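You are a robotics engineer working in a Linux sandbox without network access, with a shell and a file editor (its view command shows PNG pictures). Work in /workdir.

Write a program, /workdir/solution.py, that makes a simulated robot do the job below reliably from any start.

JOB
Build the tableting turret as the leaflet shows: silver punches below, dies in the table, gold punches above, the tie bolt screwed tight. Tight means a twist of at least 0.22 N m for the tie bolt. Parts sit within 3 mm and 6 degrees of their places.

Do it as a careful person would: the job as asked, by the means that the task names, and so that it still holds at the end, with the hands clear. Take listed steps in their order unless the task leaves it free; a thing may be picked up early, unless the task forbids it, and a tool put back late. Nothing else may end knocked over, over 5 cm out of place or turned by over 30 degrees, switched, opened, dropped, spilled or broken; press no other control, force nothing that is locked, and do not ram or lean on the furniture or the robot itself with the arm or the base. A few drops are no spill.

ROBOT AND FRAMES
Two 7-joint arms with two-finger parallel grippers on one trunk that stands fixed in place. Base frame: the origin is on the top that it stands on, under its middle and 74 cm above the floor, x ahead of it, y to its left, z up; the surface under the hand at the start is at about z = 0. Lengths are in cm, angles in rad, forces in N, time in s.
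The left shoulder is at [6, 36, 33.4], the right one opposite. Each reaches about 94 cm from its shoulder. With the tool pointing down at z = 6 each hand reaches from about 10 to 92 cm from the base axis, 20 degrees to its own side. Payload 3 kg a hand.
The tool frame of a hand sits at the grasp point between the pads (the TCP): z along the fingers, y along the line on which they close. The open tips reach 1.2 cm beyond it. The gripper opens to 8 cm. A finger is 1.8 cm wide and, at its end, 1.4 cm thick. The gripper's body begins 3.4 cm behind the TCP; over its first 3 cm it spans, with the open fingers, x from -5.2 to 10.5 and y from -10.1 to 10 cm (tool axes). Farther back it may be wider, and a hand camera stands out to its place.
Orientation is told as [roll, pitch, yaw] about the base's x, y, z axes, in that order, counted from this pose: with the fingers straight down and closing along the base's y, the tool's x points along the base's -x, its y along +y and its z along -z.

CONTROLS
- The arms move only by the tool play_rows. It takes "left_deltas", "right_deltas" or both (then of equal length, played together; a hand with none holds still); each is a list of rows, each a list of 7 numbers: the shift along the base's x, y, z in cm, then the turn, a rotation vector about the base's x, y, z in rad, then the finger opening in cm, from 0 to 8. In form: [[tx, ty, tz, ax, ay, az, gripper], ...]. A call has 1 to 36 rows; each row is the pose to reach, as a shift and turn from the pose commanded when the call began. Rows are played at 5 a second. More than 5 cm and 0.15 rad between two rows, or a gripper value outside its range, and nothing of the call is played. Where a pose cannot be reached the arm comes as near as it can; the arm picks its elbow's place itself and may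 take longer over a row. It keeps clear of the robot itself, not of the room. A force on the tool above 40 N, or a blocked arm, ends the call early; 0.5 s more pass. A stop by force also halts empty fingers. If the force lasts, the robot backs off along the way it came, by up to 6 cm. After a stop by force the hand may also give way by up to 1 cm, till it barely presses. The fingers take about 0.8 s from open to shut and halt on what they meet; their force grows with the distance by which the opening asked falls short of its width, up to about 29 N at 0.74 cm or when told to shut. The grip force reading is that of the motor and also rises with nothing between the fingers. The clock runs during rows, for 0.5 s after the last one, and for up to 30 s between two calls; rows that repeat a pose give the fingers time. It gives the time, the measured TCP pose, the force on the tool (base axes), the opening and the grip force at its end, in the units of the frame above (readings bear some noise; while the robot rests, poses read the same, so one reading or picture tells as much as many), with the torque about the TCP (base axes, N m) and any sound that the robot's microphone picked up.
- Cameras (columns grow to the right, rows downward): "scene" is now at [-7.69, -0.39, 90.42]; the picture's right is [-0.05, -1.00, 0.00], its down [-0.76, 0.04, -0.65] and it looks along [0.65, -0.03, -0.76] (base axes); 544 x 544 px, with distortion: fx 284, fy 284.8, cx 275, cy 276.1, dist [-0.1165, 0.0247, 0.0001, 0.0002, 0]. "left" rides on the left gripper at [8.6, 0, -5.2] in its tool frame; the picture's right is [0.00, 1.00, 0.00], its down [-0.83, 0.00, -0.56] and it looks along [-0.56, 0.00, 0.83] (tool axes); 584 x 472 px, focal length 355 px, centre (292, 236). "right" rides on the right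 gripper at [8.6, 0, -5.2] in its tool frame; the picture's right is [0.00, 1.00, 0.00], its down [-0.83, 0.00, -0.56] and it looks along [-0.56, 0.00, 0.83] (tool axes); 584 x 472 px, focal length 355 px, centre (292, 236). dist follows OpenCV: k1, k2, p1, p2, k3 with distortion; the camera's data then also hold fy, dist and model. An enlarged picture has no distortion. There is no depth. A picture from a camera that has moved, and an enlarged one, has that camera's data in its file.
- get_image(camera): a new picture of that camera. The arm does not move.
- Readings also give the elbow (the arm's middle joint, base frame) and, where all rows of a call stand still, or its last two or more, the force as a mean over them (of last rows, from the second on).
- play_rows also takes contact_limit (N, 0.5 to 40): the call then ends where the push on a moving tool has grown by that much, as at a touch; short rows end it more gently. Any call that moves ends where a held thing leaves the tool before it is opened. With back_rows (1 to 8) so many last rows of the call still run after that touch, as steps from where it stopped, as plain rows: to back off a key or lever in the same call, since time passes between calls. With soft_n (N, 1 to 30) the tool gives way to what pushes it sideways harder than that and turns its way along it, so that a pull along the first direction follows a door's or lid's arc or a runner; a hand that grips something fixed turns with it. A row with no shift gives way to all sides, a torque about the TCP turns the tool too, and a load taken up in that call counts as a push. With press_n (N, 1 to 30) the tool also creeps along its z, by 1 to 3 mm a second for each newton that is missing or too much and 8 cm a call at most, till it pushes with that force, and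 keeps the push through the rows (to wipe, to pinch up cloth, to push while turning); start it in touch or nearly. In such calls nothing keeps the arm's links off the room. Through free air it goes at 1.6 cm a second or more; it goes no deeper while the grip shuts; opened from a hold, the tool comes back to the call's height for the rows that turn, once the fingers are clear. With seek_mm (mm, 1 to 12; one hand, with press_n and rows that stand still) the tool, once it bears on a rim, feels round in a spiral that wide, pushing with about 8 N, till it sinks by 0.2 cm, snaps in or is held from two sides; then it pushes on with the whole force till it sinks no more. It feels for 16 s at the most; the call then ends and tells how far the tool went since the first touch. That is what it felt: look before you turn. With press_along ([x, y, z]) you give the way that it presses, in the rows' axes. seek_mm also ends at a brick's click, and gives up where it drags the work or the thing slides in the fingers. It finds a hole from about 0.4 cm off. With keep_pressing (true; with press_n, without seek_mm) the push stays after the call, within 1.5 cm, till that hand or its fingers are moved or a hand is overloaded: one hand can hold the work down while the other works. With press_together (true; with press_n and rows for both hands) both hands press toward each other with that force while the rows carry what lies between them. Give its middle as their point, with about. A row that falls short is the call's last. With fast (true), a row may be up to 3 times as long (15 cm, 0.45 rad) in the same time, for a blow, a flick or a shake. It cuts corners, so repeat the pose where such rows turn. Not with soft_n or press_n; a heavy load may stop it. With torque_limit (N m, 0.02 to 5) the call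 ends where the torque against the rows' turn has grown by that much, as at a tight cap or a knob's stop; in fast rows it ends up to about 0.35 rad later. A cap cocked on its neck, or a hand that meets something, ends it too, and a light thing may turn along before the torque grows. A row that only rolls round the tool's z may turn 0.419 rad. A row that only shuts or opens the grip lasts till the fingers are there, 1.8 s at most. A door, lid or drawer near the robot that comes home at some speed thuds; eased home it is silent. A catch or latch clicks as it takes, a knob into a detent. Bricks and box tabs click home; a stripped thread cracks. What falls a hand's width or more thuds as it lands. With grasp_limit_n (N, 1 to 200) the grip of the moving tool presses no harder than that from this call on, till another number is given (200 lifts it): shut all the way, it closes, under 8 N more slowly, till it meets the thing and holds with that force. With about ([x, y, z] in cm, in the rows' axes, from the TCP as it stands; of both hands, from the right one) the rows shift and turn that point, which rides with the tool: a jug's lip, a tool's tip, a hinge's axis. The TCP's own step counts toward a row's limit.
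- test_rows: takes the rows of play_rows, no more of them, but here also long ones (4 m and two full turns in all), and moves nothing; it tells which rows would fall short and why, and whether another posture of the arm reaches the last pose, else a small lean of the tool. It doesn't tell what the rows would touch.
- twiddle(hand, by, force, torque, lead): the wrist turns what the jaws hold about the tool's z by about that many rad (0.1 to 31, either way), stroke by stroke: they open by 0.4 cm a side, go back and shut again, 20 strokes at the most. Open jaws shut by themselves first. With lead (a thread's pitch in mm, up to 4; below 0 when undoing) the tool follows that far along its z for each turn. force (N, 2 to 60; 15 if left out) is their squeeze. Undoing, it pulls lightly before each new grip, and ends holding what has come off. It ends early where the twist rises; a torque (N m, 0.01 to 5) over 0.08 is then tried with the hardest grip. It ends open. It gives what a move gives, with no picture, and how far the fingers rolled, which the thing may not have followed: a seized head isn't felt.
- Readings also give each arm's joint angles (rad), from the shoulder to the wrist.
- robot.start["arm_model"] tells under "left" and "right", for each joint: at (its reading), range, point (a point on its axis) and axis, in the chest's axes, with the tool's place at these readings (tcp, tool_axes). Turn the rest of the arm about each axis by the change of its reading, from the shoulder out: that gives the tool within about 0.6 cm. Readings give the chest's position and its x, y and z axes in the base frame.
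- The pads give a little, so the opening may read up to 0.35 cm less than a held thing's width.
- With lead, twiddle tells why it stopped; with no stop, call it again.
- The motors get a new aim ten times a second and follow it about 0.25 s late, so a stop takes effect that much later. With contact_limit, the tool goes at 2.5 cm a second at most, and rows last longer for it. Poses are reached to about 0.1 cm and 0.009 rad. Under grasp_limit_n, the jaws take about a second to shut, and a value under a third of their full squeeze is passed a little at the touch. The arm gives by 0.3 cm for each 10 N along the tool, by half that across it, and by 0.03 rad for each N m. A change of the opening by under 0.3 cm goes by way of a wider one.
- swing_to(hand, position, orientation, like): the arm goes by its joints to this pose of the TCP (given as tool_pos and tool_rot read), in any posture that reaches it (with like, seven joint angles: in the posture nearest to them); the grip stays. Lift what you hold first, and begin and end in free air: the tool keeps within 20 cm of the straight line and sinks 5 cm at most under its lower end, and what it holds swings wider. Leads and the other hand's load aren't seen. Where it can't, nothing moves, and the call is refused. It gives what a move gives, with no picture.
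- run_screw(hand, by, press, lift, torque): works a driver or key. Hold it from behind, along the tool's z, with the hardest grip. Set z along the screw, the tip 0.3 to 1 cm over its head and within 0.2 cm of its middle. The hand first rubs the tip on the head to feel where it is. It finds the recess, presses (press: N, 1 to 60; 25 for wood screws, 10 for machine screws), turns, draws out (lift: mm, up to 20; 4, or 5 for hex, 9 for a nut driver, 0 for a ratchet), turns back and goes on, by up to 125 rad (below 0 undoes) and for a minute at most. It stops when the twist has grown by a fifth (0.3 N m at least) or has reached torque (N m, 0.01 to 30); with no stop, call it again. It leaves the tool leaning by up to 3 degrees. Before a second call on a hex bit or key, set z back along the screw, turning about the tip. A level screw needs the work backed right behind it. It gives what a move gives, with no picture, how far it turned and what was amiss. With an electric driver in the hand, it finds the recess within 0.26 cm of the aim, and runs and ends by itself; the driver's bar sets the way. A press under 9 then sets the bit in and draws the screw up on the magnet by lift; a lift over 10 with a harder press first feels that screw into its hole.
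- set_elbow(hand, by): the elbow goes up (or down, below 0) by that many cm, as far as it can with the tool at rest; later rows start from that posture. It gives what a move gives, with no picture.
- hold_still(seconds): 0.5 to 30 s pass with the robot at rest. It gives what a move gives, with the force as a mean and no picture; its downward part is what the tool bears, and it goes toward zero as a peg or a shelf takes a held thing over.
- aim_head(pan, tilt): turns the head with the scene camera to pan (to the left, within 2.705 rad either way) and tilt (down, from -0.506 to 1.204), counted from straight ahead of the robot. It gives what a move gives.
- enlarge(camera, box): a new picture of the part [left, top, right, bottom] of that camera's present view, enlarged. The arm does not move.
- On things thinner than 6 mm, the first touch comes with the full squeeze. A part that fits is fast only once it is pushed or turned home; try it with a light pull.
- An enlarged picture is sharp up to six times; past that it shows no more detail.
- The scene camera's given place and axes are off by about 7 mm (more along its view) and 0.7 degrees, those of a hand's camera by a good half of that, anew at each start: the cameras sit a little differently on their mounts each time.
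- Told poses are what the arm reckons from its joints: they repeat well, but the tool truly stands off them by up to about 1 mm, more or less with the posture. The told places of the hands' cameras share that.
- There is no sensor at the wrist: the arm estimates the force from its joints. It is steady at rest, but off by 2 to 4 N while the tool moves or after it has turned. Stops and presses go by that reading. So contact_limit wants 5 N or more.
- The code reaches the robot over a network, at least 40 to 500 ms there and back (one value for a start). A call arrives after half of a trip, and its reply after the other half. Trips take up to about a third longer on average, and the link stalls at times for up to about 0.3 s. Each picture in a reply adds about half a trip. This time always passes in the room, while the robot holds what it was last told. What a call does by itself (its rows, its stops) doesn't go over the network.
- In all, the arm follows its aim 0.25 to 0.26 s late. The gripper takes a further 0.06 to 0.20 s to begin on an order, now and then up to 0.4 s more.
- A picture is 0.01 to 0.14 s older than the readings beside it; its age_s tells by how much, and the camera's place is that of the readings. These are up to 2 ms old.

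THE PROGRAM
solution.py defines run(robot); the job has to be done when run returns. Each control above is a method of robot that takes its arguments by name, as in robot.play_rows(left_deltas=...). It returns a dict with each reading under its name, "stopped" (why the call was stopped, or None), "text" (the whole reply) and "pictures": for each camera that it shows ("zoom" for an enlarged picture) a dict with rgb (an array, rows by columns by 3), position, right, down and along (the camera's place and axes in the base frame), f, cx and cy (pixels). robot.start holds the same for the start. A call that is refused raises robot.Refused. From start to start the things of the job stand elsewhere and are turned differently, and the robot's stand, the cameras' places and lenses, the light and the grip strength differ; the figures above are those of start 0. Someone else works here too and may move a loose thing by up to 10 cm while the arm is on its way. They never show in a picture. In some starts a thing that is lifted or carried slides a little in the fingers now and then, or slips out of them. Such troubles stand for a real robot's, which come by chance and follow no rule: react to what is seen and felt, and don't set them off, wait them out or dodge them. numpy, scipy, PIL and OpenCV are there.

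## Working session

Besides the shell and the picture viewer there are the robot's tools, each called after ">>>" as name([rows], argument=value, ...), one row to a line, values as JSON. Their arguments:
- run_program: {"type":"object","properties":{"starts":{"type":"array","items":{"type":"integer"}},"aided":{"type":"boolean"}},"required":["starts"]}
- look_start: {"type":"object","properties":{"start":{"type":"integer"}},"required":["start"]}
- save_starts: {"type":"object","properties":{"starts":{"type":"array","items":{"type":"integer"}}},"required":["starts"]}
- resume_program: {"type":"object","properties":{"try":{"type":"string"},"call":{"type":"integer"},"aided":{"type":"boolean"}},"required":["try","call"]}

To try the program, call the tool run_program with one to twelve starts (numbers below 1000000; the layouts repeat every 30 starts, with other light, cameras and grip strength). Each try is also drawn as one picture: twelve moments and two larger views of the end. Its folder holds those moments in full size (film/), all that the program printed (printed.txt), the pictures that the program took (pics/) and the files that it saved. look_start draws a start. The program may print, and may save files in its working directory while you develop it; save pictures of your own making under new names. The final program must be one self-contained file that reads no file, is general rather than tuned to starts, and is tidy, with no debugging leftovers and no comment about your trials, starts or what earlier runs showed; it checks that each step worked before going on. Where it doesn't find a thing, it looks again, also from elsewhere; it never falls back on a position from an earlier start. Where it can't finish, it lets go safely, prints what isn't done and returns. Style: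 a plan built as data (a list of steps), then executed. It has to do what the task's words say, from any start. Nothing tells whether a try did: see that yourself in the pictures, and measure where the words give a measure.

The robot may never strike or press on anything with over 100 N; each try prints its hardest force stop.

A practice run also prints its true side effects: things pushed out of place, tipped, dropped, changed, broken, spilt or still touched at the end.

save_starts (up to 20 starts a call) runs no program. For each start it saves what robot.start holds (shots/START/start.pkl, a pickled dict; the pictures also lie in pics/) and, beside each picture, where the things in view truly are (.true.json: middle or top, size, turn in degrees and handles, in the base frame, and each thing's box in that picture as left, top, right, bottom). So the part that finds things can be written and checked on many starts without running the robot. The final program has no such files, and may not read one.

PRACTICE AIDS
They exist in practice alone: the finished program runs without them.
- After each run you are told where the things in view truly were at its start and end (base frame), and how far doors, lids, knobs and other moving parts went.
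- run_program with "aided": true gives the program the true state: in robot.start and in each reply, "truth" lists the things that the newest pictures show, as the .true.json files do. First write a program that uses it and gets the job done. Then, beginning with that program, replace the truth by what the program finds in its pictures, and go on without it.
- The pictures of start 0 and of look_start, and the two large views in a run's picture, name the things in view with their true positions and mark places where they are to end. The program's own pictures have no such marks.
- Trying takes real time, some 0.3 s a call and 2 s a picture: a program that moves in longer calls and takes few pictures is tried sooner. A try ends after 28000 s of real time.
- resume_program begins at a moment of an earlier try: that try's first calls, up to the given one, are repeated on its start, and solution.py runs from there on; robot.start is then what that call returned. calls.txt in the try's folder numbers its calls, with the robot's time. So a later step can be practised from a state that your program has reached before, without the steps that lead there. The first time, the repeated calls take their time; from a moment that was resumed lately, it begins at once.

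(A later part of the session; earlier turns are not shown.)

```bash
cd /workdir; cat my/load.py my/xlib.py my/t3.py my/t4.py solution.py; cat my/mont.py
```

```text
import glob,pickle,time,sys
exec(''.join(open(f).read() for f in sorted(glob.glob('/workdir/src/*.py'))))
def draw(pic,things,others=(),col=(255,0,0),im=None,s=1):
    if im is None: im=cv2.resize(pic.rgb.clip(0,255).astype(np.uint8),None,fx=s,fy=s,interpolation=cv2.INTER_CUBIC)
    for t in things:
        for u,v in pic.project(visible_edges(pic,t,others)[0]): cv2.circle(im,(int(((u+.5)*s-.5)*8),int(((v+.5)*s-.5)*8)),4,col,-1,cv2.LINE_AA,3)
    return im
def sheet(ims,cols=3,out='/workdir/my/m.png'):
    h=max(i.shape[0] for i in ims);w=max(i.shape[1] for i in ims);M=np.zeros((h*((len(ims)+cols-1)//cols),w*cols,3),np.uint8)
    for k,i in enumerate(ims): M[h*(k//cols):h*(k//cols)+i.shape[0],w*(k%cols):w*(k%cols)+i.shape[1]]=i
    cv2.imwrite(out,M[...,::-1])
S0=pickle.load(open('/workdir/shots/1/start.pkl','rb'))
def toolof(st,h): return pose(st[h+'_tool_pos'],Rotation.from_euler('xyz',st[h+'_tool_rot']).as_matrix())@DOWN
def mklens(): return {h:Lens(S0['pictures'][h],toolof(S0,h)) for h in('left','right')}
KN={k.name:k for k in (BASE,TABLE,GUIDE,LOWER,UPPER,DIE,BOLT)}
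import numpy as np, time, pickle
from scipy.spatial.transform import Rotation as Rot
DOWN=np.diag([-1.,1,-1])
def rpy(r,p,y): return Rot.from_euler('xyz',[r,p,y]).as_matrix()@DOWN
class X:
    def __init__(s,robot):
        s.r=robot; s.st=robot.start; s.grip={'left':s.st['left_width'],'right':s.st['right_width']}; s.log=[]
    def pose(s,h): return np.array(s.st[h+'_tool_pos']),rpy(*s.st[h+'_tool_rot'])
    def rows(s,h,p,R,step=4,rstep=0.12,hold=0):
        p0,R0=s.pose(h); d=np.array(p)-p0; w=Rot.from_matrix(R@R0.T).as_rotvec()
        n=int(max(1,np.ceil(np.linalg.norm(d)/step),np.ceil(np.linalg.norm(w)/rstep)))
        rows=[[*map(float,d*k/n),*map(float,w*k/n),float(s.grip[h])] for k in range(1,n+1)]
        return rows+[rows[-1]]*hold
    def move(s,h,p,R=None,step=4,grip=None,hold=0,rstep=0.12,**kw):
        if R is None: R=s.pose(h)[1]
        if grip is not None: s.grip[h]=grip
        s.st=s.r.play_rows(**{h+'_deltas':s.rows(h,p,R,step,rstep,hold)},**kw)
        p1,R1=s.pose(h)
        print(s.st['time'],h,'to',np.round(p,2),'err',np.round(p1-p,2),np.round(Rot.from_matrix(R1@R.T).as_rotvec(),3),'F',s.st[h+'_contact_force'],s.st[h+'_moment'],'w',s.st[h+'_width'],s.st[h+'_grip_force'],s.st['stopped'],s.extra(s.st))
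        return s.st
    def extra(s,r):
        return [l for l in r['text'].split('\n') if not l.startswith(('left_','right_','time','chest','head pan','left joints','right joints'))]
    def setgrip(s,h,g,n=2,**kw):
        s.grip[h]=g
        s.st=s.r.play_rows(**{h+'_deltas':[[0,0,0,0,0,0,g]]*n},**kw)
        print(s.st['time'],h,'grip',g,s.st[h+'_width'],s.st[h+'_grip_force'],s.st[h+'_tool_pos'],s.st[h+'_contact_force'],s.st['stopped'],s.extra(s.st))
    def keep(s,tag,cam,r):
        pic=list(r['pictures'].values())[0]
        s.log.append(dict(tag=tag,cam=cam,pic=pic,st={k:v for k,v in s.st.items() if k!='pictures'},truth=r.get('truth')))
        return pic
    def img(s,cam,tag=''):
        s.last=s.keep(tag,cam,s.r.get_image(camera=cam)); return s.last
    def zoom(s,cam,P,rad,tag=''):
        c=s.r.start['pictures'][cam]
        p0,R0=np.array(s.r.start[cam+'_tool_pos']),rpy(*s.r.start[cam+'_tool_rot'])
        p,R=s.pose(cam); Q=p0+R0@R.T@(np.array(P)-p)-c['position']
        z=Q@c['along']; u=c['cx']+c['f']*(Q@c['right'])/z; v=c['cy']+c['f']*(Q@c['down'])/z; k=c['f']*rad/z
        box=[int(max(0,u-k)),int(max(0,v-k)),int(min(584,u+k)),int(min(472,v+k))]
        try: return s.keep(tag,cam,s.r.enlarge(camera=cam,box=box))
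        except s.r.Refused as e: print('refused',e,box)
    def view(s,h,P,dist,yaw,pitch):
        R=rpy(0,pitch,yaw)
        cam=np.array(P)-dist*(R@np.array([-.56,0,.83]))
        s.move(h,cam-R@np.array([8.6,0,-5.2]),R)
    def save(s): pickle.dump(s.log,open('log.pkl','wb'))
exec(open('/workdir/my/load.py').read())
AREA=np.array([[-5,-62],[108,62.]])
ims=[]
for run in sys.argv[1:]:
    D=pickle.load(open(run+'/log.pkl','rb'));ln=mklens()
    P=[(e['tag'],Picture(e['pic'],ln[e['cam']],8)) for e in D['log'] if e['cam']!='scene']
    mid=[p for t,p in P if t=='mid'];top=[p for t,p in P if t in('mid','zone')]
    print(run);W=[]
    for k in (LEAFLET,LOWER_RACK,UPPER_RACK,TRAY):
        t=time.time();f=search(k,np.eye(4),top,AREA,count=4);print(' ',k.name,round(time.time()-t,1),[(x.pose[:2,3].round(1).tolist(),round(np.degrees(heading(x.pose))),round(float(x.support),2)) for x in f[:4]]);W+=f[:1]
    for k in (BASE,TABLE,GUIDE,DIE,BOLT):
        tr=np.array([t['centre'] for t in D['truth'] if t['name']==k.name]);allf=[];t=time.time();out=[]
        for p in top:
            f=search(k,lying(k) if k is BOLT else np.eye(4),[p],AREA,W,count=20 if k in(DIE,BOLT) else 4);allf+=f
            out.append(' '.join('%.2f/%.1f'%(x.support,norm(tr-x.middle,axis=1).min()) for x in f[:6 if k is DIE else 3]))
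        print(' ',k.name,round(time.time()-t,1),' | '.join(out))
        W+=sorted(allf,key=lambda x:-x.support)[:1 if k is not DIE else 0]
    ims+=[draw(p,W,W) for p in mid]
sheet(ims[:6])
exec(open('/workdir/my/load.py').read())
from scipy.optimize import minimize
def near(p,r): return np.array([p[:2]-r,p[:2]+r])
def calib(run):
    D=pickle.load(open(run+'/log.pkl','rb'));ln=mklens()
    P=[(e['tag'],Picture(e['pic'],ln[e['cam']],8)) for e in D['log'] if e['cam']!='scene']
    W=[Thing(KN[t['name']],pose([*t['centre'][:2],t['foot_top_z'][0]])@turn(np.radians(t['yaw'])*Z)) for t in D['truth'] if t['name'] in KN and t['name']!='tie bolt']
    T0=[t.pose.copy() for t in W];S=[]
    for tag,p in P:
        for t in W:
            if t.kind is LOWER or visible_edges(p,t,W)[2]<0.6: continue
            O=[o for o in W if o is not t]
            f=search(t.kind,pose(t.pose[2,3]*Z),[p],near(t.middle,t.kind.stack[0][0]+4),O,2)
            if f and f[0].support>0.8:
                g=f[0];a=heading(t.pose)-heading(g.pose);g.pose=g.pose@turn((a-(wrap(a,QUARTER) if t.kind.period else 0))*Z)
                for s in sight(p,g,O,0.1): s.thing=t;S.append(s)
    for w in (3,1,.3,.2): adjust(S,w,ON_TABLE,list(ln.values()))
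    return D,P,W,T0,S,ln
if __name__=='__main__':
  for run in sorted(glob.glob('runs/00[78]*')):
    D,P,W,T0,S,ln=calib(run)
    E=np.array([(t.pose-T)[:2,3] for t,T in zip(W,T0) if t.kind is not LOWER])
    print(run,len(S),[(l.error*[1,1,1,100,100,100,100]).round(2) for l in ln.values()],'bias',E.mean(0).round(3),'sd',E.std(0).round(3))
    pics=[p for t,p in P]
    for k,x0 in((LOWER,[22,6,3.2,1.4]),(UPPER,[27.5,6.2,5.4,1.08])):
        c=np.array([t['centre'] for t in D['truth'] if t['name']==k.name]);d=c[3]-c[0];c=c.mean(0) if k is LOWER else c[2]
        def mk(x): return Thing(block('r',*x[3:6],rings=tuple((s,0,x[5],x[6]) for s in (LOWER_SLOTS if k is LOWER else UPPER_SLOTS))),pose([x[0],x[1],0])@turn(x[2]*Z))
        x=np.r_[c[:2],np.arctan2(d[1],d[0]),x0]
        for rng in (0.5,0.25,0.1):
          for i in (4,5,3,0,1):
            v=np.linspace(-rng,rng,7);sc=[sum(np.prod(support(p,mk(x+a*np.eye(7)[i]),[])) for p in pics) for a in v];x[i]+=v[np.argmax(ndimage.gaussian_filter1d(sc,.5))]
        print('   ',k.name,(x[:2]-c[:2]).round(2),x[3:].round(2))
"""Builds the tableting turret: lower punches, die table, dies, guide, tie bolt, upper punches.

Lengths are in cm and angles in rad. A pose is a 4 x 4 matrix in the base frame. A part's own
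frame stands at the middle of its underside, with z up as it sits in the finished turret.
"""
from dataclasses import dataclass, field

import cv2
import numpy as np
from scipy import ndimage
from scipy.optimize import least_squares
from scipy.spatial.transform import Rotation

X, Y, Z = np.eye(3)
QUARTER = np.pi / 2


class Trouble(Exception):
    """A step did not work out and may be tried again."""


# ---------------------------------------------------------------- poses

def unit(v):
    return v / np.maximum(np.linalg.norm(v, axis=-1, keepdims=True), 1e-12)


def pose(position=(0, 0, 0), axes=np.eye(3)):
    T = np.eye(4)
    T[:3, :3], T[:3, 3] = axes, position
    return T


def turn(rotvec):
    return pose(axes=Rotation.from_rotvec(rotvec).as_matrix())


def rotvec(T):
    return Rotation.from_matrix(T[:3, :3]).as_rotvec()


def apply(T, points):
    """Points (n x 3) carried by one pose or by a stack of poses."""
    return np.asarray(points, float) @ np.swapaxes(T[..., :3, :3], -1, -2) + T[..., None, :3, 3]


def heading(T):
    return np.arctan2(T[1, 0], T[0, 0])


def lean(T):
    return np.arccos(np.clip(T[2, 2], -1, 1))


def wrap(angle, period=2 * np.pi):
    return (angle + period / 2) % period - period / 2


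def around(count):
    return np.arange(count) * 2 * np.pi / count


inv = np.linalg.inv
norm = np.linalg.norm
DOWN = pose(axes=np.diag([-1.0, 1.0, -1.0]))


# ---------------------------------------------------------------- the arm's geometry

# Balls (link, x, y, z, radius) that fill the right arm at zero joint angles, from its shoulder.
ARM_BALLS = np.array([
    (0, 0, -7, 0, 6), (0, 0, -3, -7, 6), (0, 0, 0, -14, 5.7),
    (1, 0, 7, 0, 6), (1, 0, 3, 7, 6), (1, 0, 0, 13, 5.8), (1, 0, 0, 17.5, 5.7),
    (2, 0, 0, 22, 5.7), (2, 3.5, 2.5, 27, 6.2), (2, 8.25, 6, 31.6, 5.5), (2, 8.25, 2, 31.6, 5.7),
    (3, 8.25, -6, 31.6, 5.5), (3, 8.25, -2, 31.6, 5.7), (3, 3.5, -2.5, 36.5, 6.2), (3, 0, 0, 42, 5.7),
    (4, 0, 0, 46.5, 5.7), (4, 0, 2.5, 51, 5.2), (4, 0, 6.5, 56, 4), (4, 0, 8, 61, 4),
    (4, 0, 8.5, 66, 4.4), (4, 0, 8, 70, 5), (4, 0, 4, 70, 5),
    (5, 0, 0, 70, 5), (5, -4.5, 0, 69, 5.5), (5, -8.8, 0, 66.2, 4.8), (5, -8.8, 0, 71, 4.8)])
FOREARM = ARM_BALLS[:, 0] >= 4

# Balls (x, y, z, radius) in the tool frame: the gripper's body, its camera and the flange.
HAND_BALLS = np.array(
    [(x, y, -4.4, 1.0) for x in (-1.3, 0, 1.3) for y in np.linspace(-9.2, 9.2, 15)]
    + [(x, y, -7.2, 2.2) for x in (-1.0, 1.0) for y in np.linspace(-8.2, 8.2, 8)]
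    + [(0, y, -9.6, 2.8) for y in (-7.4, -4, 4, 7.4)]
    + [(x, y, z, 1.0) for x, z in ((7.6, -5.8), (9.6, -4.8), (8.8, -7.8), (10.8, -6.6)) for y in (-1.4, 1.4)]
    + [(5, 0, -9, 1.5), (7.5, 0, -8.5, 1.5), (-4, 0, -7, 1.3), (-4.5, 0, -9.5, 1.6)]
    + [(0, 0, -11.5, 4.6), (0, 0, -15.5, 4.7), (-6.2, 0, -12.8, 2.8)])


def finger_balls(opening):
    """Balls that fill both fingers at this opening."""
    one = ([(x, y, z, 0.35) for x in (-0.55, 0.55) for y in (0.35, 1.05) for z in (0.85, 0.1, -0.65)]
           + [(x, y, z, 0.6) for x in (-0.45, 0.45) for y, z in ((1.4, -1.6), (2.0, -2.7))])
    return np.array([(x, side * (y + opening / 2), z, r) for x, y, z, r in one for side in (-1, 1)])


class Kinematics:
    """Forward and inverse kinematics of one arm, for many postures at once."""

    def __init__(self, model, chest):
        self.at = np.array(model["at"])
        self.low, self.high = np.array(model["range"]).T + [[0.05], [-0.05]]
        self.low[3] = 0.56                      # the elbow stays bent the same way
        self.axis = unit(np.array(model["axis"]))
        self.point = np.array(model["point"]) + chest
        self.shoulder = self.point[0]
        self.side = np.sign(self.shoulder[1])
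        axes = Rotation.from_matrix(np.array(model["tool_axes"]).T).as_matrix()
        self.tcp = pose(np.array(model["tcp"]) + chest, axes)
        self.skew = np.cross(np.eye(3), self.axis[:, None])
        self.link = ARM_BALLS[:, 0].astype(int)
        upright = ARM_BALLS[:, 1:4] * [1, -self.side, 1] + self.shoulder
        self.centres = apply(inv(self.chain(np.zeros((1, 7)))[0, self.link]), upright[:, None])

    def chain(self, q):
        """How each link has moved since the model's readings: postures x 7 x 4 x 4."""
        angle = (q - self.at)[..., None, None]
        R = np.eye(3) + np.sin(angle) * self.skew + (1 - np.cos(angle)) * (self.skew @ self.skew)
        T = np.zeros(R.shape[:2] + (4, 4))
        T[..., :3, :3], T[..., 3, 3] = R, 1
        T[..., :3, 3] = self.point - (R @ self.point[..., None])[..., 0]
        for i in range(1, 7):
            T[:, i] = T[:, i - 1] @ T[:, i]
        return T

    def tool(self, q):
        return self.chain(q)[:, 6] @ self.tcp

    def balls(self, q):
        return apply(self.chain(q)[:, self.link], self.centres)[:, :, 0]

    def solve(self, goals, swivel=0.0, like=None):
        """Postures for these tool poses with the elbow swung outward by swivel, and which of them hold."""
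        goals = np.asarray(goals)
        swivel = np.broadcast_to(swivel, len(goals))
        if like is None:
            q = np.tile([0, 0.2, 0, 1.9, 0, 1.0, 0], (len(goals), 1))
            way = goals[:, :3, 3] - 20 * goals[:, :3, 2] - self.shoulder
            q[:, 0] = np.arctan2(way[:, 1], way[:, 0]) * self.axis[0, 2]
        else:
            q = np.array(np.broadcast_to(like, (len(goals), 7)))
        busy = np.arange(len(goals))
        for _ in range(30):
            T = self.chain(q[busy])
            tool = T[:, 6] @ self.tcp
            axes = (T[:, :6, :3, :3] @ self.axis[:6, :, None])[..., 0]
            arms = tool[:, None, :3, 3] - apply(T[:, :6], self.point[:6, None])[:, :, 0]
            miss = np.hstack([(goals[busy, :3, 3] - tool[:, :3, 3]) / 30, goals[busy, :3, 2] - tool[:, :3, 2],
                              (-self.side * np.sin(swivel[busy]) - axes[:, 3, 2])[:, None]])
            tip = np.cross(axes, axes[:, 3:4])[..., 2:] * (np.arange(6) < 3)[:, None]
            J = np.concatenate([np.cross(axes, arms) / 30, np.cross(axes, tool[:, None, :3, 2]), tip], axis=2)
            step = np.linalg.solve(J @ J.transpose(0, 2, 1) + 3e-4 * np.eye(6), J @ miss[..., None])[..., 0]
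            step /= np.maximum(1, np.abs(step).max(axis=1, keepdims=True) / 0.4)
            q[busy, :6] = np.clip(q[busy, :6] + step, self.low[:6], self.high[:6])
            busy = busy[norm(miss, axis=1) > 5e-4]
            if not len(busy):
                break
        T = self.chain(q)
        have, want = (T[:, 6] @ self.tcp)[:, :3, 0], goals[:, :3, 0]
        roll = np.arctan2((np.cross(have, want) * (T[:, 6, :3, :3] @ self.axis[6])).sum(1), (have * want).sum(1))
        middle = (self.low[6] + self.high[6]) / 2
        q[:, 6] = middle + wrap(q[:, 6] + roll - middle)
        ok = (q[:, 6] > self.low[6]) & (q[:, 6] < self.high[6])
        ok[busy] = False
        return q, ok


import pickle
def run(robot):
    S=robot.start; st=[S]; log=[]
    K={h:Kinematics(S['arm_model'][h],S['chest position']) for h in('left','right')}
    def tool(h): return pose(st[0][h+'_tool_pos'],Rotation.from_euler('xyz',st[0][h+'_tool_rot']).as_matrix())@DOWN
    def cam(p): return pose(p['position'],np.array([p['right'],p['down'],p['along']]).T)
    M={h:inv(tool(h))@cam(S['pictures'][h]) for h in K}
    def swing(h,G):
        q,ok=K[h].solve([G])
        if not ok[0]: print('no ik',h,G[:3,3]); return False
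        try: st[0]=robot.swing_to(hand=h,position=G[:3,3].tolist(),orientation=Rotation.from_matrix((G@DOWN)[:3,:3]).as_euler('xyz').tolist(),like=q[0].tolist())
        except robot.Refused as e: print('refused',h,G[:3,3],e); return False
        if 0: print(st[0]['time'],h,G[:3,3].round(1),(tool(h)-G)[:3,3].round(2),rotvec(tool(h)@inv(G)).round(3),(st[0][h+'_joint angles']-q[0]).round(2),st[0]['stopped'],[l for l in st[0]['text'].split('\n') if not l.startswith(('left','right','time','chest','head'))])
        return True
    def look(h,C,yaw,tilt,tag):
        # tilt: camera's lean from straight down, toward the fingers
        R=(turn(Z*yaw)@turn(Y*(0.595-tilt))@DOWN)[:3,:3]
        if swing(h,pose(np.array(C)-R@M[h][:3,3],R)):
            r=robot.get_image(camera=h); log.append(dict(tag=tag,cam=h,pic=r['pictures'][h],truth=r['truth'],tool=tool(h),q={a:st[0][a+'_joint angles'] for a in K}))
    B=[t for t in S['truth'] if t['name']=='turret base'][0]['centre']; far=B[0]>50
    for h in K: swing(h,pose([42,K[h].side*52,45])@DOWN)
    r=robot.get_image(camera='scene'); log.append(dict(tag='scene',cam='scene',pic=r['pictures']['scene'],truth=r['truth']))
    for h in K:
        s=K[h].side
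        look(h,[52,s*20,55],-s*0.3,0,'mid')
        rack=np.mean([t['centre'] for t in S['truth'] if t['name']==('upper punch' if (h=='left')==far else 'lower punch')],0)
        az=np.arctan2(rack[1]-s*36,rack[0]-6)
        for d,tilt in((1.5,0.5),(0,0.3),(-1.5,0.6),(-3.0,0.35)):
            yaw=az+s*d; D=32
            look(h,[rack[0]-D*np.sin(tilt)*np.cos(yaw),rack[1]-D*np.sin(tilt)*np.sin(yaw),10+D*np.cos(tilt)],yaw,tilt,'cal')
        if far: look(h,[76,s*24,50],-s*np.pi,0,'zone')
        else:
            swing(h,pose([42,s*32,45])@DOWN)
            look(h,[24,s*14,50],-s*0.9,0,'zone')
            look(h,[30,s*14,45],-s*2.6,0.6,'pole')
        swing(h,pose([42,s*52,45])@DOWN)
    G=pose([50,-40,35])@DOWN; swing('right',G)
    for i in range(0):
        T=tool('right'); st[0]=robot.play_rows(right_deltas=[[*(G-T)[:3,3],*rotvec(G@inv(T)),8]]*(1 if i<3 else 4)); print(st[0]['time'],(tool('right')-G)[:3,3].round(2),rotvec(tool('right')@inv(G)).round(3))
    pickle.dump(dict(log=log,truth=S['truth']),open('log.pkl','wb'))
import sys
from PIL import Image, ImageDraw
def mont(files,out,cols=3,scale=1.0):
    ims=[Image.open(f).convert('RGB') for f in files]
    ims=[i.resize((int(i.width*scale),int(i.height*scale)),Image.LANCZOS) for i in ims]
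    w=max(i.width for i in ims);h=max(i.height for i in ims)
    rows=(len(ims)+cols-1)//cols
    M=Image.new('RGB',(w*cols,h*rows))
    for k,(i,f) in enumerate(zip(ims,files)):
        ImageDraw.Draw(i).text((3,3),f.split('/')[-1],fill='red')
        M.paste(i,(w*(k%cols),h*(k//cols)))
    M.save(out)
if __name__=='__main__':
    mont(sys.argv[4:],sys.argv[1],int(sys.argv[2]),float(sys.argv[3]))
```

```bash
cd /workdir; cat my/survey.txt | cut -c1-260 | head -120; ls shots/0 shots/0/pics
```

```text
0 L [53.2, 14.61, 31.03] R [53.19, -37.36, 35.75] [-0.047, 0.857] [-7.69 -0.39 90.42] 16
     die table [([82.7, -15.6, 3.9], 82.0, 0)] {(11.6, 11.6, 7.7)}
     lower punch [([61.7, -31.5, 7.5], 86.0, 0), ([62.1, -26.0, 7.5], 86.0, 0), ([62.5, -20.5, 7.5], 86.0, 0), ([62.9, -15.0, 7.5], 86.0, 0)] {(2.5, 2.5, 13.3)}
     punch guide [([81.2, 17.1, 2.2], 21.0, 0)] {(10.8, 10.8, 4.4)}
     ring die [([58.4, -40.6, 1.1], -101.0, 0), ([77.7, -49.0, 1.1], 178.0, 0), ([93.7, -38.2, 1.1], -96.0, 0), ([85.2, -31.8, 1.1], -165.0, 0)] {(3.0, 3.0, 2.2)}
     tie bolt [([55.3, -4.1, 1.2], 133.0, 83)] {(3.6, 3.6, 13.7)}
     turret base [([78.0, 0.5, 6.6], 89.0, 0)] {(15.0, 15.0, 13.1)}
     upper punch [([59.7, 7.0, 7.5], 95.0, 0), ([59.2, 12.5, 7.5], 95.0, 0), ([58.7, 18.0, 7.5], 95.0, 0), ([58.2, 23.5, 7.5], 95.0, 0)] {(2.5, 2.5, 13.3)}
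1 L [52.06, 39.83, 35.01] R [60.52, -10.58, 32.29] [-0.075, 1.124] [-9.52 -0.49 88.43] 16
     die table [([16.1, 18.7, 3.9], -91.0, 0)] {(11.6, 11.6, 7.7)}
     lower punch [([41.5, 34.3, 7.5], -87.0, 0), ([41.8, 28.8, 7.5], -87.0, 0), ([42.1, 23.3, 7.5], -87.0, 0), ([42.5, 17.9, 7.5], -87.0, 0)] {(2.5, 2.5, 13.3)}
     punch guide [([24.9, -18.3, 2.2], -100.0, 0)] {(10.8, 10.8, 4.4)}
     ring die [([40.2, 2.8, 1.1], 176.0, 0), ([25.1, 34.6, 1.5], 137.0, 0), ([28.4, 14.2, 1.1], 115.0, 0), ([35.8, 42.3, 1.1], 82.0, 0)] {(3.0, 3.0, 2.2)}
     tie bolt [([31.5, -40.8, 1.2], 117.0, 83)] {(3.6, 3.6, 13.7)}
     turret base [([25.5, 3.0, 6.6], -90.0, 0)] {(15.0, 15.0, 13.1)}
     upper punch [([45.9, -5.3, 7.5], -102.0, 0), ([44.7, -10.7, 7.5], -102.0, 0), ([43.5, -16.1, 7.5], -102.0, 0), ([42.3, -21.4, 7.5], -102.0, 0)] {(2.5, 2.5, 13.3)}
2 L [53.14, 12.82, 34.3] R [54.47, -39.66, 35.22] [0.04, 0.878] [-7.81  0.34 90.24] 16
     die table [([75.5, -18.6, 3.9], 105.0, 0)] {(11.6, 11.6, 7.7)}
     lower punch [([60.2, -31.2, 7.5], 82.0, 0), ([61.0, -25.8, 7.5], 82.0, 0), ([61.8, -20.3, 7.5], 82.0, 0), ([62.5, -14.9, 7.5], 82.0, 0)] {(2.5, 2.5, 13.3)}
     punch guide [([86.2, 23.6, 2.2], 95.0, 0)] {(10.8, 10.8, 4.4)}
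     ring die [([88.6, -13.1, 1.1], -167.0, 0), ([86.7, -36.1, 1.1], -91.0, 0), ([73.9, -36.6, 1.5], -60.0, 0), ([51.3, -37.1, 1.1], -132.0, 0)] {(3.0, 3.0, 2.2)}
     tie bolt [([59.0, 33.4, 1.2], -2.0, 83)] {(3.6, 3.6, 13.7)}
     turret base [([77.4, -1.1, 6.6], 99.0, 0)] {(15.0, 15.0, 13.1)}
     upper punch [([60.9, -3.5, 7.5], 88.0, 0), ([61.1, 2.0, 7.5], 88.0, 0), ([61.3, 7.5, 7.5], 88.0, 0), ([61.5, 13.0, 7.5], 88.0, 0)] {(2.5, 2.5, 13.3)}
3 L [62.71, 21.95, 31.14] R [50.04, -28.96, 30.96] [-0.133, 0.766] [-7.27 -1.16 91.19] 16
     die table [([75.5, -18.6, 3.9], 111.0, 0)] {(11.6, 11.6, 7.7)}
     lower punch [([55.0, -28.8, 7.5], 80.0, 0), ([56.0, -23.3, 7.5], 80.0, 0), ([56.9, -17.9, 7.5], 80.0, 0), ([57.9, -12.5, 7.5], 80.0, 0)] {(2.5, 2.5, 13.3)}
     punch guide [([80.8, 20.4, 2.2], -91.0, 0)] {(10.8, 10.8, 4.4)}
     ring die [([81.3, -37.9, 1.5], 148.0, 0), ([78.0, -32.0, 1.5], 105.0, 0), ([65.3, -47.6, 1.1], 50.0, 0), ([59.0, -35.9, 1.1], 103.0, 0)] {(3.0, 3.0, 2.2)}
     tie bolt [([58.2, 18.3, 1.2], -2.0, 83)] {(3.6, 3.6, 13.7)}
     turret base [([85.9, -1.0, 6.6], 84.0, 0)] {(15.0, 15.0, 13.1)}
     upper punch [([65.1, 4.2, 7.5], 83.0, 0), ([65.8, 9.7, 7.5], 83.0, 0), ([66.4, 15.1, 7.5], 83.0, 0), ([67.1, 20.6, 7.5], 83.0, 0)] {(2.5, 2.5, 13.3)}
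4 L [56.98, 8.61, 30.15] R [48.81, -33.26, 30.52] [-0.082, 0.88] [-7.85 -0.67 90.23] 16
     die table [([89.9, -5.3, 3.9], 88.0, 0)] {(11.6, 11.6, 7.7)}
     lower punch [([60.7, -32.6, 7.5], 89.0, 0), ([60.8, -27.1, 7.5], 89.0, 0), ([61.0, -21.6, 7.5], 89.0, 0), ([61.1, -16.2, 7.5], 89.0, 0)] {(2.5, 2.5, 13.3)}
     punch guide [([86.2, 12.1, 2.2], -3.0, 0)] {(10.8, 10.8, 4.4)}
     ring die [([93.2, -27.1, 1.1], -177.0, 0), ([81.3, -15.0, 1.1], 111.0, 0), ([92.4, -21.4, 1.1], 175.0, 0), ([69.8, -38.7, 1.5], -58.0, 0)] {(3.0, 3.0, 2.2)}
     tie bolt [([52.4, 15.6, 1.2], 32.0, 83)] {(3.6, 3.6, 13.7)}
     turret base [([74.5, -3.0, 6.6], 90.0, 0)] {(15.0, 15.0, 13.1)}
     upper punch [([60.8, 4.2, 7.5], 87.0, 0), ([61.1, 9.7, 7.5], 87.0, 0), ([61.4, 15.2, 7.5], 87.0, 0), ([61.7, 20.7, 7.5], 87.0, 0)] {(2.5, 2.5, 13.3)}
5 L [52.79, 18.66, 29.47] R [47.93, -22.75, 34.85] [-0.079, 0.922] [-8.1  -0.62 89.89] 16
     die table [([84.6, -20.0, 3.9], -95.0, 0)] {(11.6, 11.6, 7.7)}
     lower punch [([61.0, -31.2, 7.5], 90.0, 0), ([61.0, -25.7, 7.5], 90.0, 0), ([61.0, -20.2, 7.5], 90.0, 0), ([61.0, -14.7, 7.5], 90.0, 0)] {(2.5, 2.5, 13.3)}
     punch guide [([80.7, 22.5, 2.2], -167.0, 0)] {(10.8, 10.8, 4.4)}
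     ring die [([70.8, -22.6, 1.1], -73.0, 0), ([52.6, -22.5, 1.1], -173.0, 0), ([93.1, -42.8, 1.1], 166.0, 0), ([64.2, -45.2, 1.1], -15.0, 0)] {(3.0, 3.0, 2.2)}
     tie bolt [([61.2, 32.2, 1.2], -125.0, 83)] {(3.6, 3.6, 13.7)}
     turret base [([78.8, -0.9, 6.6], 116.0, 0)] {(15.0, 15.0, 13.1)}
     upper punch [([54.0, -3.4, 7.5], 80.0, 0), ([55.0, 2.0, 7.5], 80.0, 0), ([55.9, 7.4, 7.5], 80.0, 0), ([56.9, 12.9, 7.5], 80.0, 0)] {(2.5, 2.5, 13.3)}
6 L [56.36, 21.89, 34.27] R [52.81, -28.86, 31.6] [0.009, 0.791] [-7.320e+00  7.000e-02  9.098e+01] 16
     die table [([73.3, -18.8, 3.9], 94.0, 0)] {(11.6, 11.6, 7.7)}
     lower punch [([56.3, -28.9, 7.5], 79.0, 0), ([57.4, -23.5, 7.5], 79.0, 0), ([58.5, -18.1, 7.5], 79.0, 0), ([59.5, -12.7, 7.5], 79.0, 0)] {(2.5, 2.5, 13.3)}
     punch guide [([71.5, 26.3, 2.2], 77.0, 0)] {(10.8, 10.8, 4.4)}
     ring die [([75.3, -35.9, 1.5], 158.0, 0), ([44.5, -34.1, 1.1], -41.0, 0), ([83.5, -20.4, 1.1], -13.0, 0), ([73.8, -47.2, 1.1], 160.0, 0)] {(3.0, 3.0, 2.2)}
     tie bolt [([51.7, 29.8, 1.2], 151.0, 83)] {(3.6, 3.6, 13.7)}
     turret base [([75.6, -2.5, 6.6], 95.0, 0)] {(15.0, 15.0, 13.1)}
     upper punch [([55.9, -2.8, 7.5], 80.0, 0), ([56.9, 2.6, 7.5], 80.0, 0), ([57.9, 8.0, 7.5], 80.0, 0), ([58.9, 13.4, 7.5], 80.0, 0)] {(2.5, 2.5, 13.3)}
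7 L [59.43, 21.15, 31.36] R [46.39, -26.5, 32.45] [0.087, 0.962] [-8.36  0.67 89.58] 16
     die table [([78.8, -19.7, 3.9], 93.0, 0)] {(11.6, 11.6, 7.7)}
     lower punch [([62.4, -31.6, 7.5], 96.0, 0), ([61.8, -26.1, 7.5], 96.0, 0), ([61.2, -20.6, 7.5], 96.0, 0), ([60.6, -15.2, 7.5], 96.0, 0)] {(2.5, 2.5, 13.3)}
     punch guide [([78.1, 25.5, 2.2], 118.0, 0)] {(10.8, 10.8, 4.4)}
     ring die [([87.6, -33.0, 1.1], 10.0, 0), ([85.0, -48.3, 1.1], 41.0, 0), ([56.4, -8.7, 1.1], 87.0, 0), ([60.0, -40.4, 1.1], 166.0, 0)] {(3.0, 3.0, 2.2)}
     tie bolt [([55.7, 36.4, 1.2], 45.0, 83)] {(3.6, 3.6, 13.7)}
     turret base [([76.3, -0.1, 6.6], 10.0, 0)] {(15.0, 15.0, 13.1)}
     upper punch [([61.1, -1.8, 7.5], 108.0, 0), ([59.4, 3.4, 7.5], 108.0, 0), ([57.7, 8.7, 7.5], 108.0, 0), ([55.9, 13.9, 7.5], 108.0, 0)] {(2.5, 2.5, 13.3)}
8 L [61.15, 9.37, 31.76] R [50.55, -40.06, 28.38] [-0.138, 0.848] [-7.71 -1.15 90.49] 16
     die table [([75.0, -19.5, 3.9], 102.0, 0)] {(11.6, 11.6, 7.7)}
     lower punch [([61.6, -35.2, 7.5], 89.0, 0), ([61.7, -29.7, 7.5], 89.0, 0), ([61.8, -24.2, 7.5], 89.0, 0), ([61.9, -18.7, 7.5], 89.0, 0)] {(2.5, 2.5, 13.3)}
     punch guide [([86.1, 21.8, 2.2], -64.0, 0)] {(10.8, 10.8, 4.4)}
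     ring die [([49.4, -30.0, 1.1], 154.0, 0), ([53.5, -13.2, 1.1], -114.0, 0), ([72.5, -46.7, 1.1], 81.0, 0), ([87.1, -14.1, 1.1], -150.0, 0)] {(3.0, 3.0, 2.2)}
     tie bolt [([54.3, -1.6, 1.2], -174.0, 83)] {(3.6, 3.6, 13.7)}
     turret base [([75.6, -0.3, 6.6], 82.0, 0)] {(15.0, 15.0, 13.1)}
     upper punch [([61.0, 3.0, 7.5], 90.0, 0), ([61.0, 8.5, 7.5], 90.0, 0), ([61.0, 14.0, 7.5], 90.0, 0), ([61.0, 19.5, 7.5], 90.0, 0)] {(2.5, 2.5, 13.3)}
9 L [61.53, 22.25, 29.07] R [49.26, -31.78, 31.58] [-0.012, 0.717] [-6.96 -0.11 91.63] 16
     die table [([75.5, -19.5, 3.9], 99.0, 0)] {(11.6, 11.6, 7.7)}
     lower punch [([54.6, -25.6, 7.5], 66.0, 0), ([56.8, -20.6, 7.5], 66.0, 0), ([59.1, -15.6, 7.5], 66.0, 0), ([61.4, -10.6, 7.5], 66.0, 0)] {(2.5, 2.5, 13.3)}
     punch guide [([78.8, 23.2, 2.2], 110.0, 0)] {(10.8, 10.8, 4.4)}
     ring die [([54.9, -35.4, 1.1], 27.0, 0), ([77.3, -37.8, 1.5], 64.0, 0), ([60.6, -41.0, 1.1], 72.0, 0), ([88.0, -25.6, 1.1], 24.0, 0)] {(3.0, 3.0, 2.2)}
     tie bolt [([68.1, 40.1, 1.2], 77.0, 83)] {(3.6, 3.6, 13.7)}
     turret base [([82.5, -1.5, 6.6], -18.0, 0)] {(15.0, 15.0, 13.1)}
     upper punch [([58.1, -1.7, 7.5], 86.0, 0), ([58.6, 3.8, 7.5], 86.0, 0), ([59.0, 9.2, 7.5], 86.0, 0), ([59.4, 14.7, 7.5], 86.0, 0)] {(2.5, 2.5, 13.3)}
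10 L [58.58, 24.19, 33.04] R [44.74, -18.62, 25.36] [-0.162, 1.124] [-9.59 -1.05 88.42] 16
     die table [([28.8, 9.6, 3.9], -74.0, 0)] {(11.6, 11.6, 7.7)}
     lower punch [([44.1, 22.7, 7.5], -90.0, 0), ([44.2, 17.2, 7.5], -90.0, 0), ([44.2, 11.7, 7.5], -90.0, 0), ([44.2, 6.2, 7.5], -90.0, 0)] {(2.5, 2.5, 13.3)}
     punch guide [([22.6, -28.9, 2.2], -164.0, 0)] {(10.8, 10.8, 4.4)}
     ring die [([8.4, 9.8, 1.1], -11.0, 0), ([36.1, 32.0, 1.1], 115.0, 0), ([15.2, 3.7, 1.1], -6.0, 0), ([27.4, 28.2, 1.5], 146.0, 0)] {(3.0, 3.0, 2.2)}
     tie bolt [([45.9, -29.9, 1.2], 175.0, 83)] {(3.6, 3.6, 13.7)}
     turret base [([24.8, -7.4, 6.6], -92.0, 0)] {(15.0, 15.0, 13.1)}
     upper punch [([38.5, -16.7, 7.5], -92.0, 0), ([38.3, -22.2, 7.5], -92.0, 0), ([38.1, -27.7, 7.5], -92.0, 0), ([37.9, -33.2, 7.5], -92.0, 0)] {(2.5, 2.5, 13.3)}
11 L [61.32, 24.8, 27.16] R [47.14, -23.87, 33.5] [-0.026, 0.908] [-7.99 -0.22 90.01] 16
     die table [([72.6, -14.7, 3.9], -95.0, 0)] {(11.6, 11.6, 7.7)}
     lower punch [([57.9, -28.8, 7.5], 101.0, 0), ([56.9, -23.4, 7.5], 101.0, 0), ([55.8, -18.0, 7.5], 101.0, 0), ([54.8, -12.6, 7.5], 101.0, 0)] {(2.5, 2.5, 13.3)}
     punch guide [([84.7, 24.6, 2.2], -70.0, 0)] {(10.8, 10.8, 4.4)}
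     ring die [([58.4, -37.3, 1.1], 71.0, 0), ([69.5, -24.9, 1.1], 153.0, 0), ([63.6, -49.1, 1.1], -102.0, 0), ([88.3, -6.4, 1.1], -90.0, 0)] {(3.0, 3.0, 2.2)}
     tie bolt [([49.7, 27.4, 1.2], 154.0, 83)] {(3.6, 3.6, 13.7)}
     turret base [([81.9, 5.0, 6.6], -86.0, 0)] {(15.0, 15.0, 13.1)}
     upper punch [([61.4, 5.9, 7.5], 87.0, 0), ([61.7, 11.4, 7.5], 87.0, 0), ([62.0, 16.8, 7.5], 87.0, 0), ([62.3, 22.3, 7.5], 87.0, 0)] {(2.5, 2.5, 13.3)}
12 L [59.77, 22.29, 35.91] R [61.6, -29.35, 33.72] [0.065, 0.686] [-6.84  0.58 91.91] 16
     die table [([73.1, -19.7, 3.9], 107.0, 0)] {(11.6, 11.6, 7.7)}
     lower punch [([59.6, -25.1, 7.5], 93.0, 0), ([59.4, -19.6, 7.5], 93.0, 0), ([59.1, -14.1, 7.5], 93.0, 0), ([58.8, -8.6, 7.5], 93.0, 0)] {(2.5, 2.5, 13.3)}
     punch guide [([84.5, 14.3, 2.2], 93.0, 0)] {(10.8, 10.8, 4.4)}
     ring die [([72.2, -35.7, 1.5], -96.0, 0), ([82.5, -47.6, 1.1], -31.0, 0), ([57.9, -42.7, 1.1], 77.0, 0), ([86.8, -28.0, 1.1], -120.0, 0)] {(3.0, 3.0, 2.2)}
     tie bolt [([52.4, 27.5, 1.2], 159.0, 83)] {(3.6, 3.6, 13.7)}
     turret base [([76.2, -1.5, 6.6], 97.0, 0)] {(15.0, 15.0, 13.1)}
     upper punch [([62.7, 5.7, 7.5], 93.0, 0), ([62.4, 11.2, 7.5], 93.0, 0), ([62.1, 16.7, 7.5], 93.0, 0), ([61.8, 22.2, 7.5], 93.0, 0)] {(2.5, 2.5, 13.3)}
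13 L [46.34, 31.98, 34.42] R [54.87, -11.39, 31.72] [0.007, 1.166] [-9.830e+00  5.000e-02  8.817e+01] 16
     die table [([25.0, 14.5, 3.9], -78.0, 0)] {(11.6, 11.6, 7.7)}
     lower punch [([43.6, 25.4, 7.5], -90.0, 0), ([43.6, 19.9, 7.5], -90.0, 0), ([43.6, 14.4, 7.5], -90.0, 0), ([43.5, 8.9, 7.5], -90.0, 0)] {(2.5, 2.5, 13.3)}
     punch guide [([19.3, -23.5, 2.2], 117.0, 0)] {(10.8, 10.8, 4.4)}
     ring die [([11.1, -3.0, 1.1], -158.0, 0), ([12.2, 15.1, 1.1], 137.0, 0), ([14.0, 23.0, 1.1], 12.0, 0), ([39.9, 38.2, 1.1], 122.0, 0)] {(3.0, 3.0, 2.2)}
     tie bolt [([40.0, -32.9, 1.2], -174.0, 83)] {(3.6, 3.6, 13.7)}
     turret base [([26.0, -2.9, 6.6], -95.0, 0)] {(15.0, 15.0, 13.1)}
     upper punch [([45.3, 1.1, 7.5], -94.0, 0), ([44.9, -4.4, 7.5], -94.0, 0), ([44.5, -9.8, 7.5], -94.0, 0), ([44.1, -15.3, 7.5], -94.0, 0)] {(2.5, 2.5, 13.3)}
14 L [52.75, 44.31, 28.0] R [59.78, -4.72, 28.09] [0.063, 1.127] [-9.54  0.4  88.41] 16
     die table [([19.1, 18.3, 3.9], -89.0, 0)] {(11.6, 11.6, 7.7)}
     lower punch [([39.6, 35.6, 7.5], -93.0, 0), ([39.3, 30.1, 7.5], -93.0, 0), ([39.0, 24.6, 7.5], -93.0, 0), ([38.6, 19.1, 7.5], -93.0, 0)] {(2.5, 2.5, 13.3)}
     punch guide [([24.6, -19.6, 2.2], 102.0, 0)] {(10.8, 10.8, 4.4)}
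     ring die [([7.4, 23.0, 1.1], 82.0, 0), ([47.5, 24.9, 1.1], -108.0, 0), ([40.1, 47.1, 1.1], 91.0, 0), ([57.5, 25.6, 1.1], 134.0, 0)] {(3.0, 3.0, 2.2)}
     tie bolt [([38.6, -38.3, 1.2], -114.0, 83)] {(3.6, 3.6, 13.7)}
     turret base [([19.0, -1.0, 6.6], 140.0, 0)] {(15.0, 15.0, 13.1)}
     upper punch [([39.1, 0.3, 7.5], -92.0, 0), ([38.9, -5.1, 7.5], -92.0, 0), ([38.7, -10.6, 7.5], -92.0, 0), ([38.6, -16.1, 7.5], -92.0, 0)] {(2.5, 2.5, 13.3)}
shots/0:
pics
start.pkl

shots/0/pics:
000_left.json
000_left.png
000_left.true.json
000_right.json
000_right.png
000_right.true.json
000_scene.json
000_scene.png
000_scene.true.json
```

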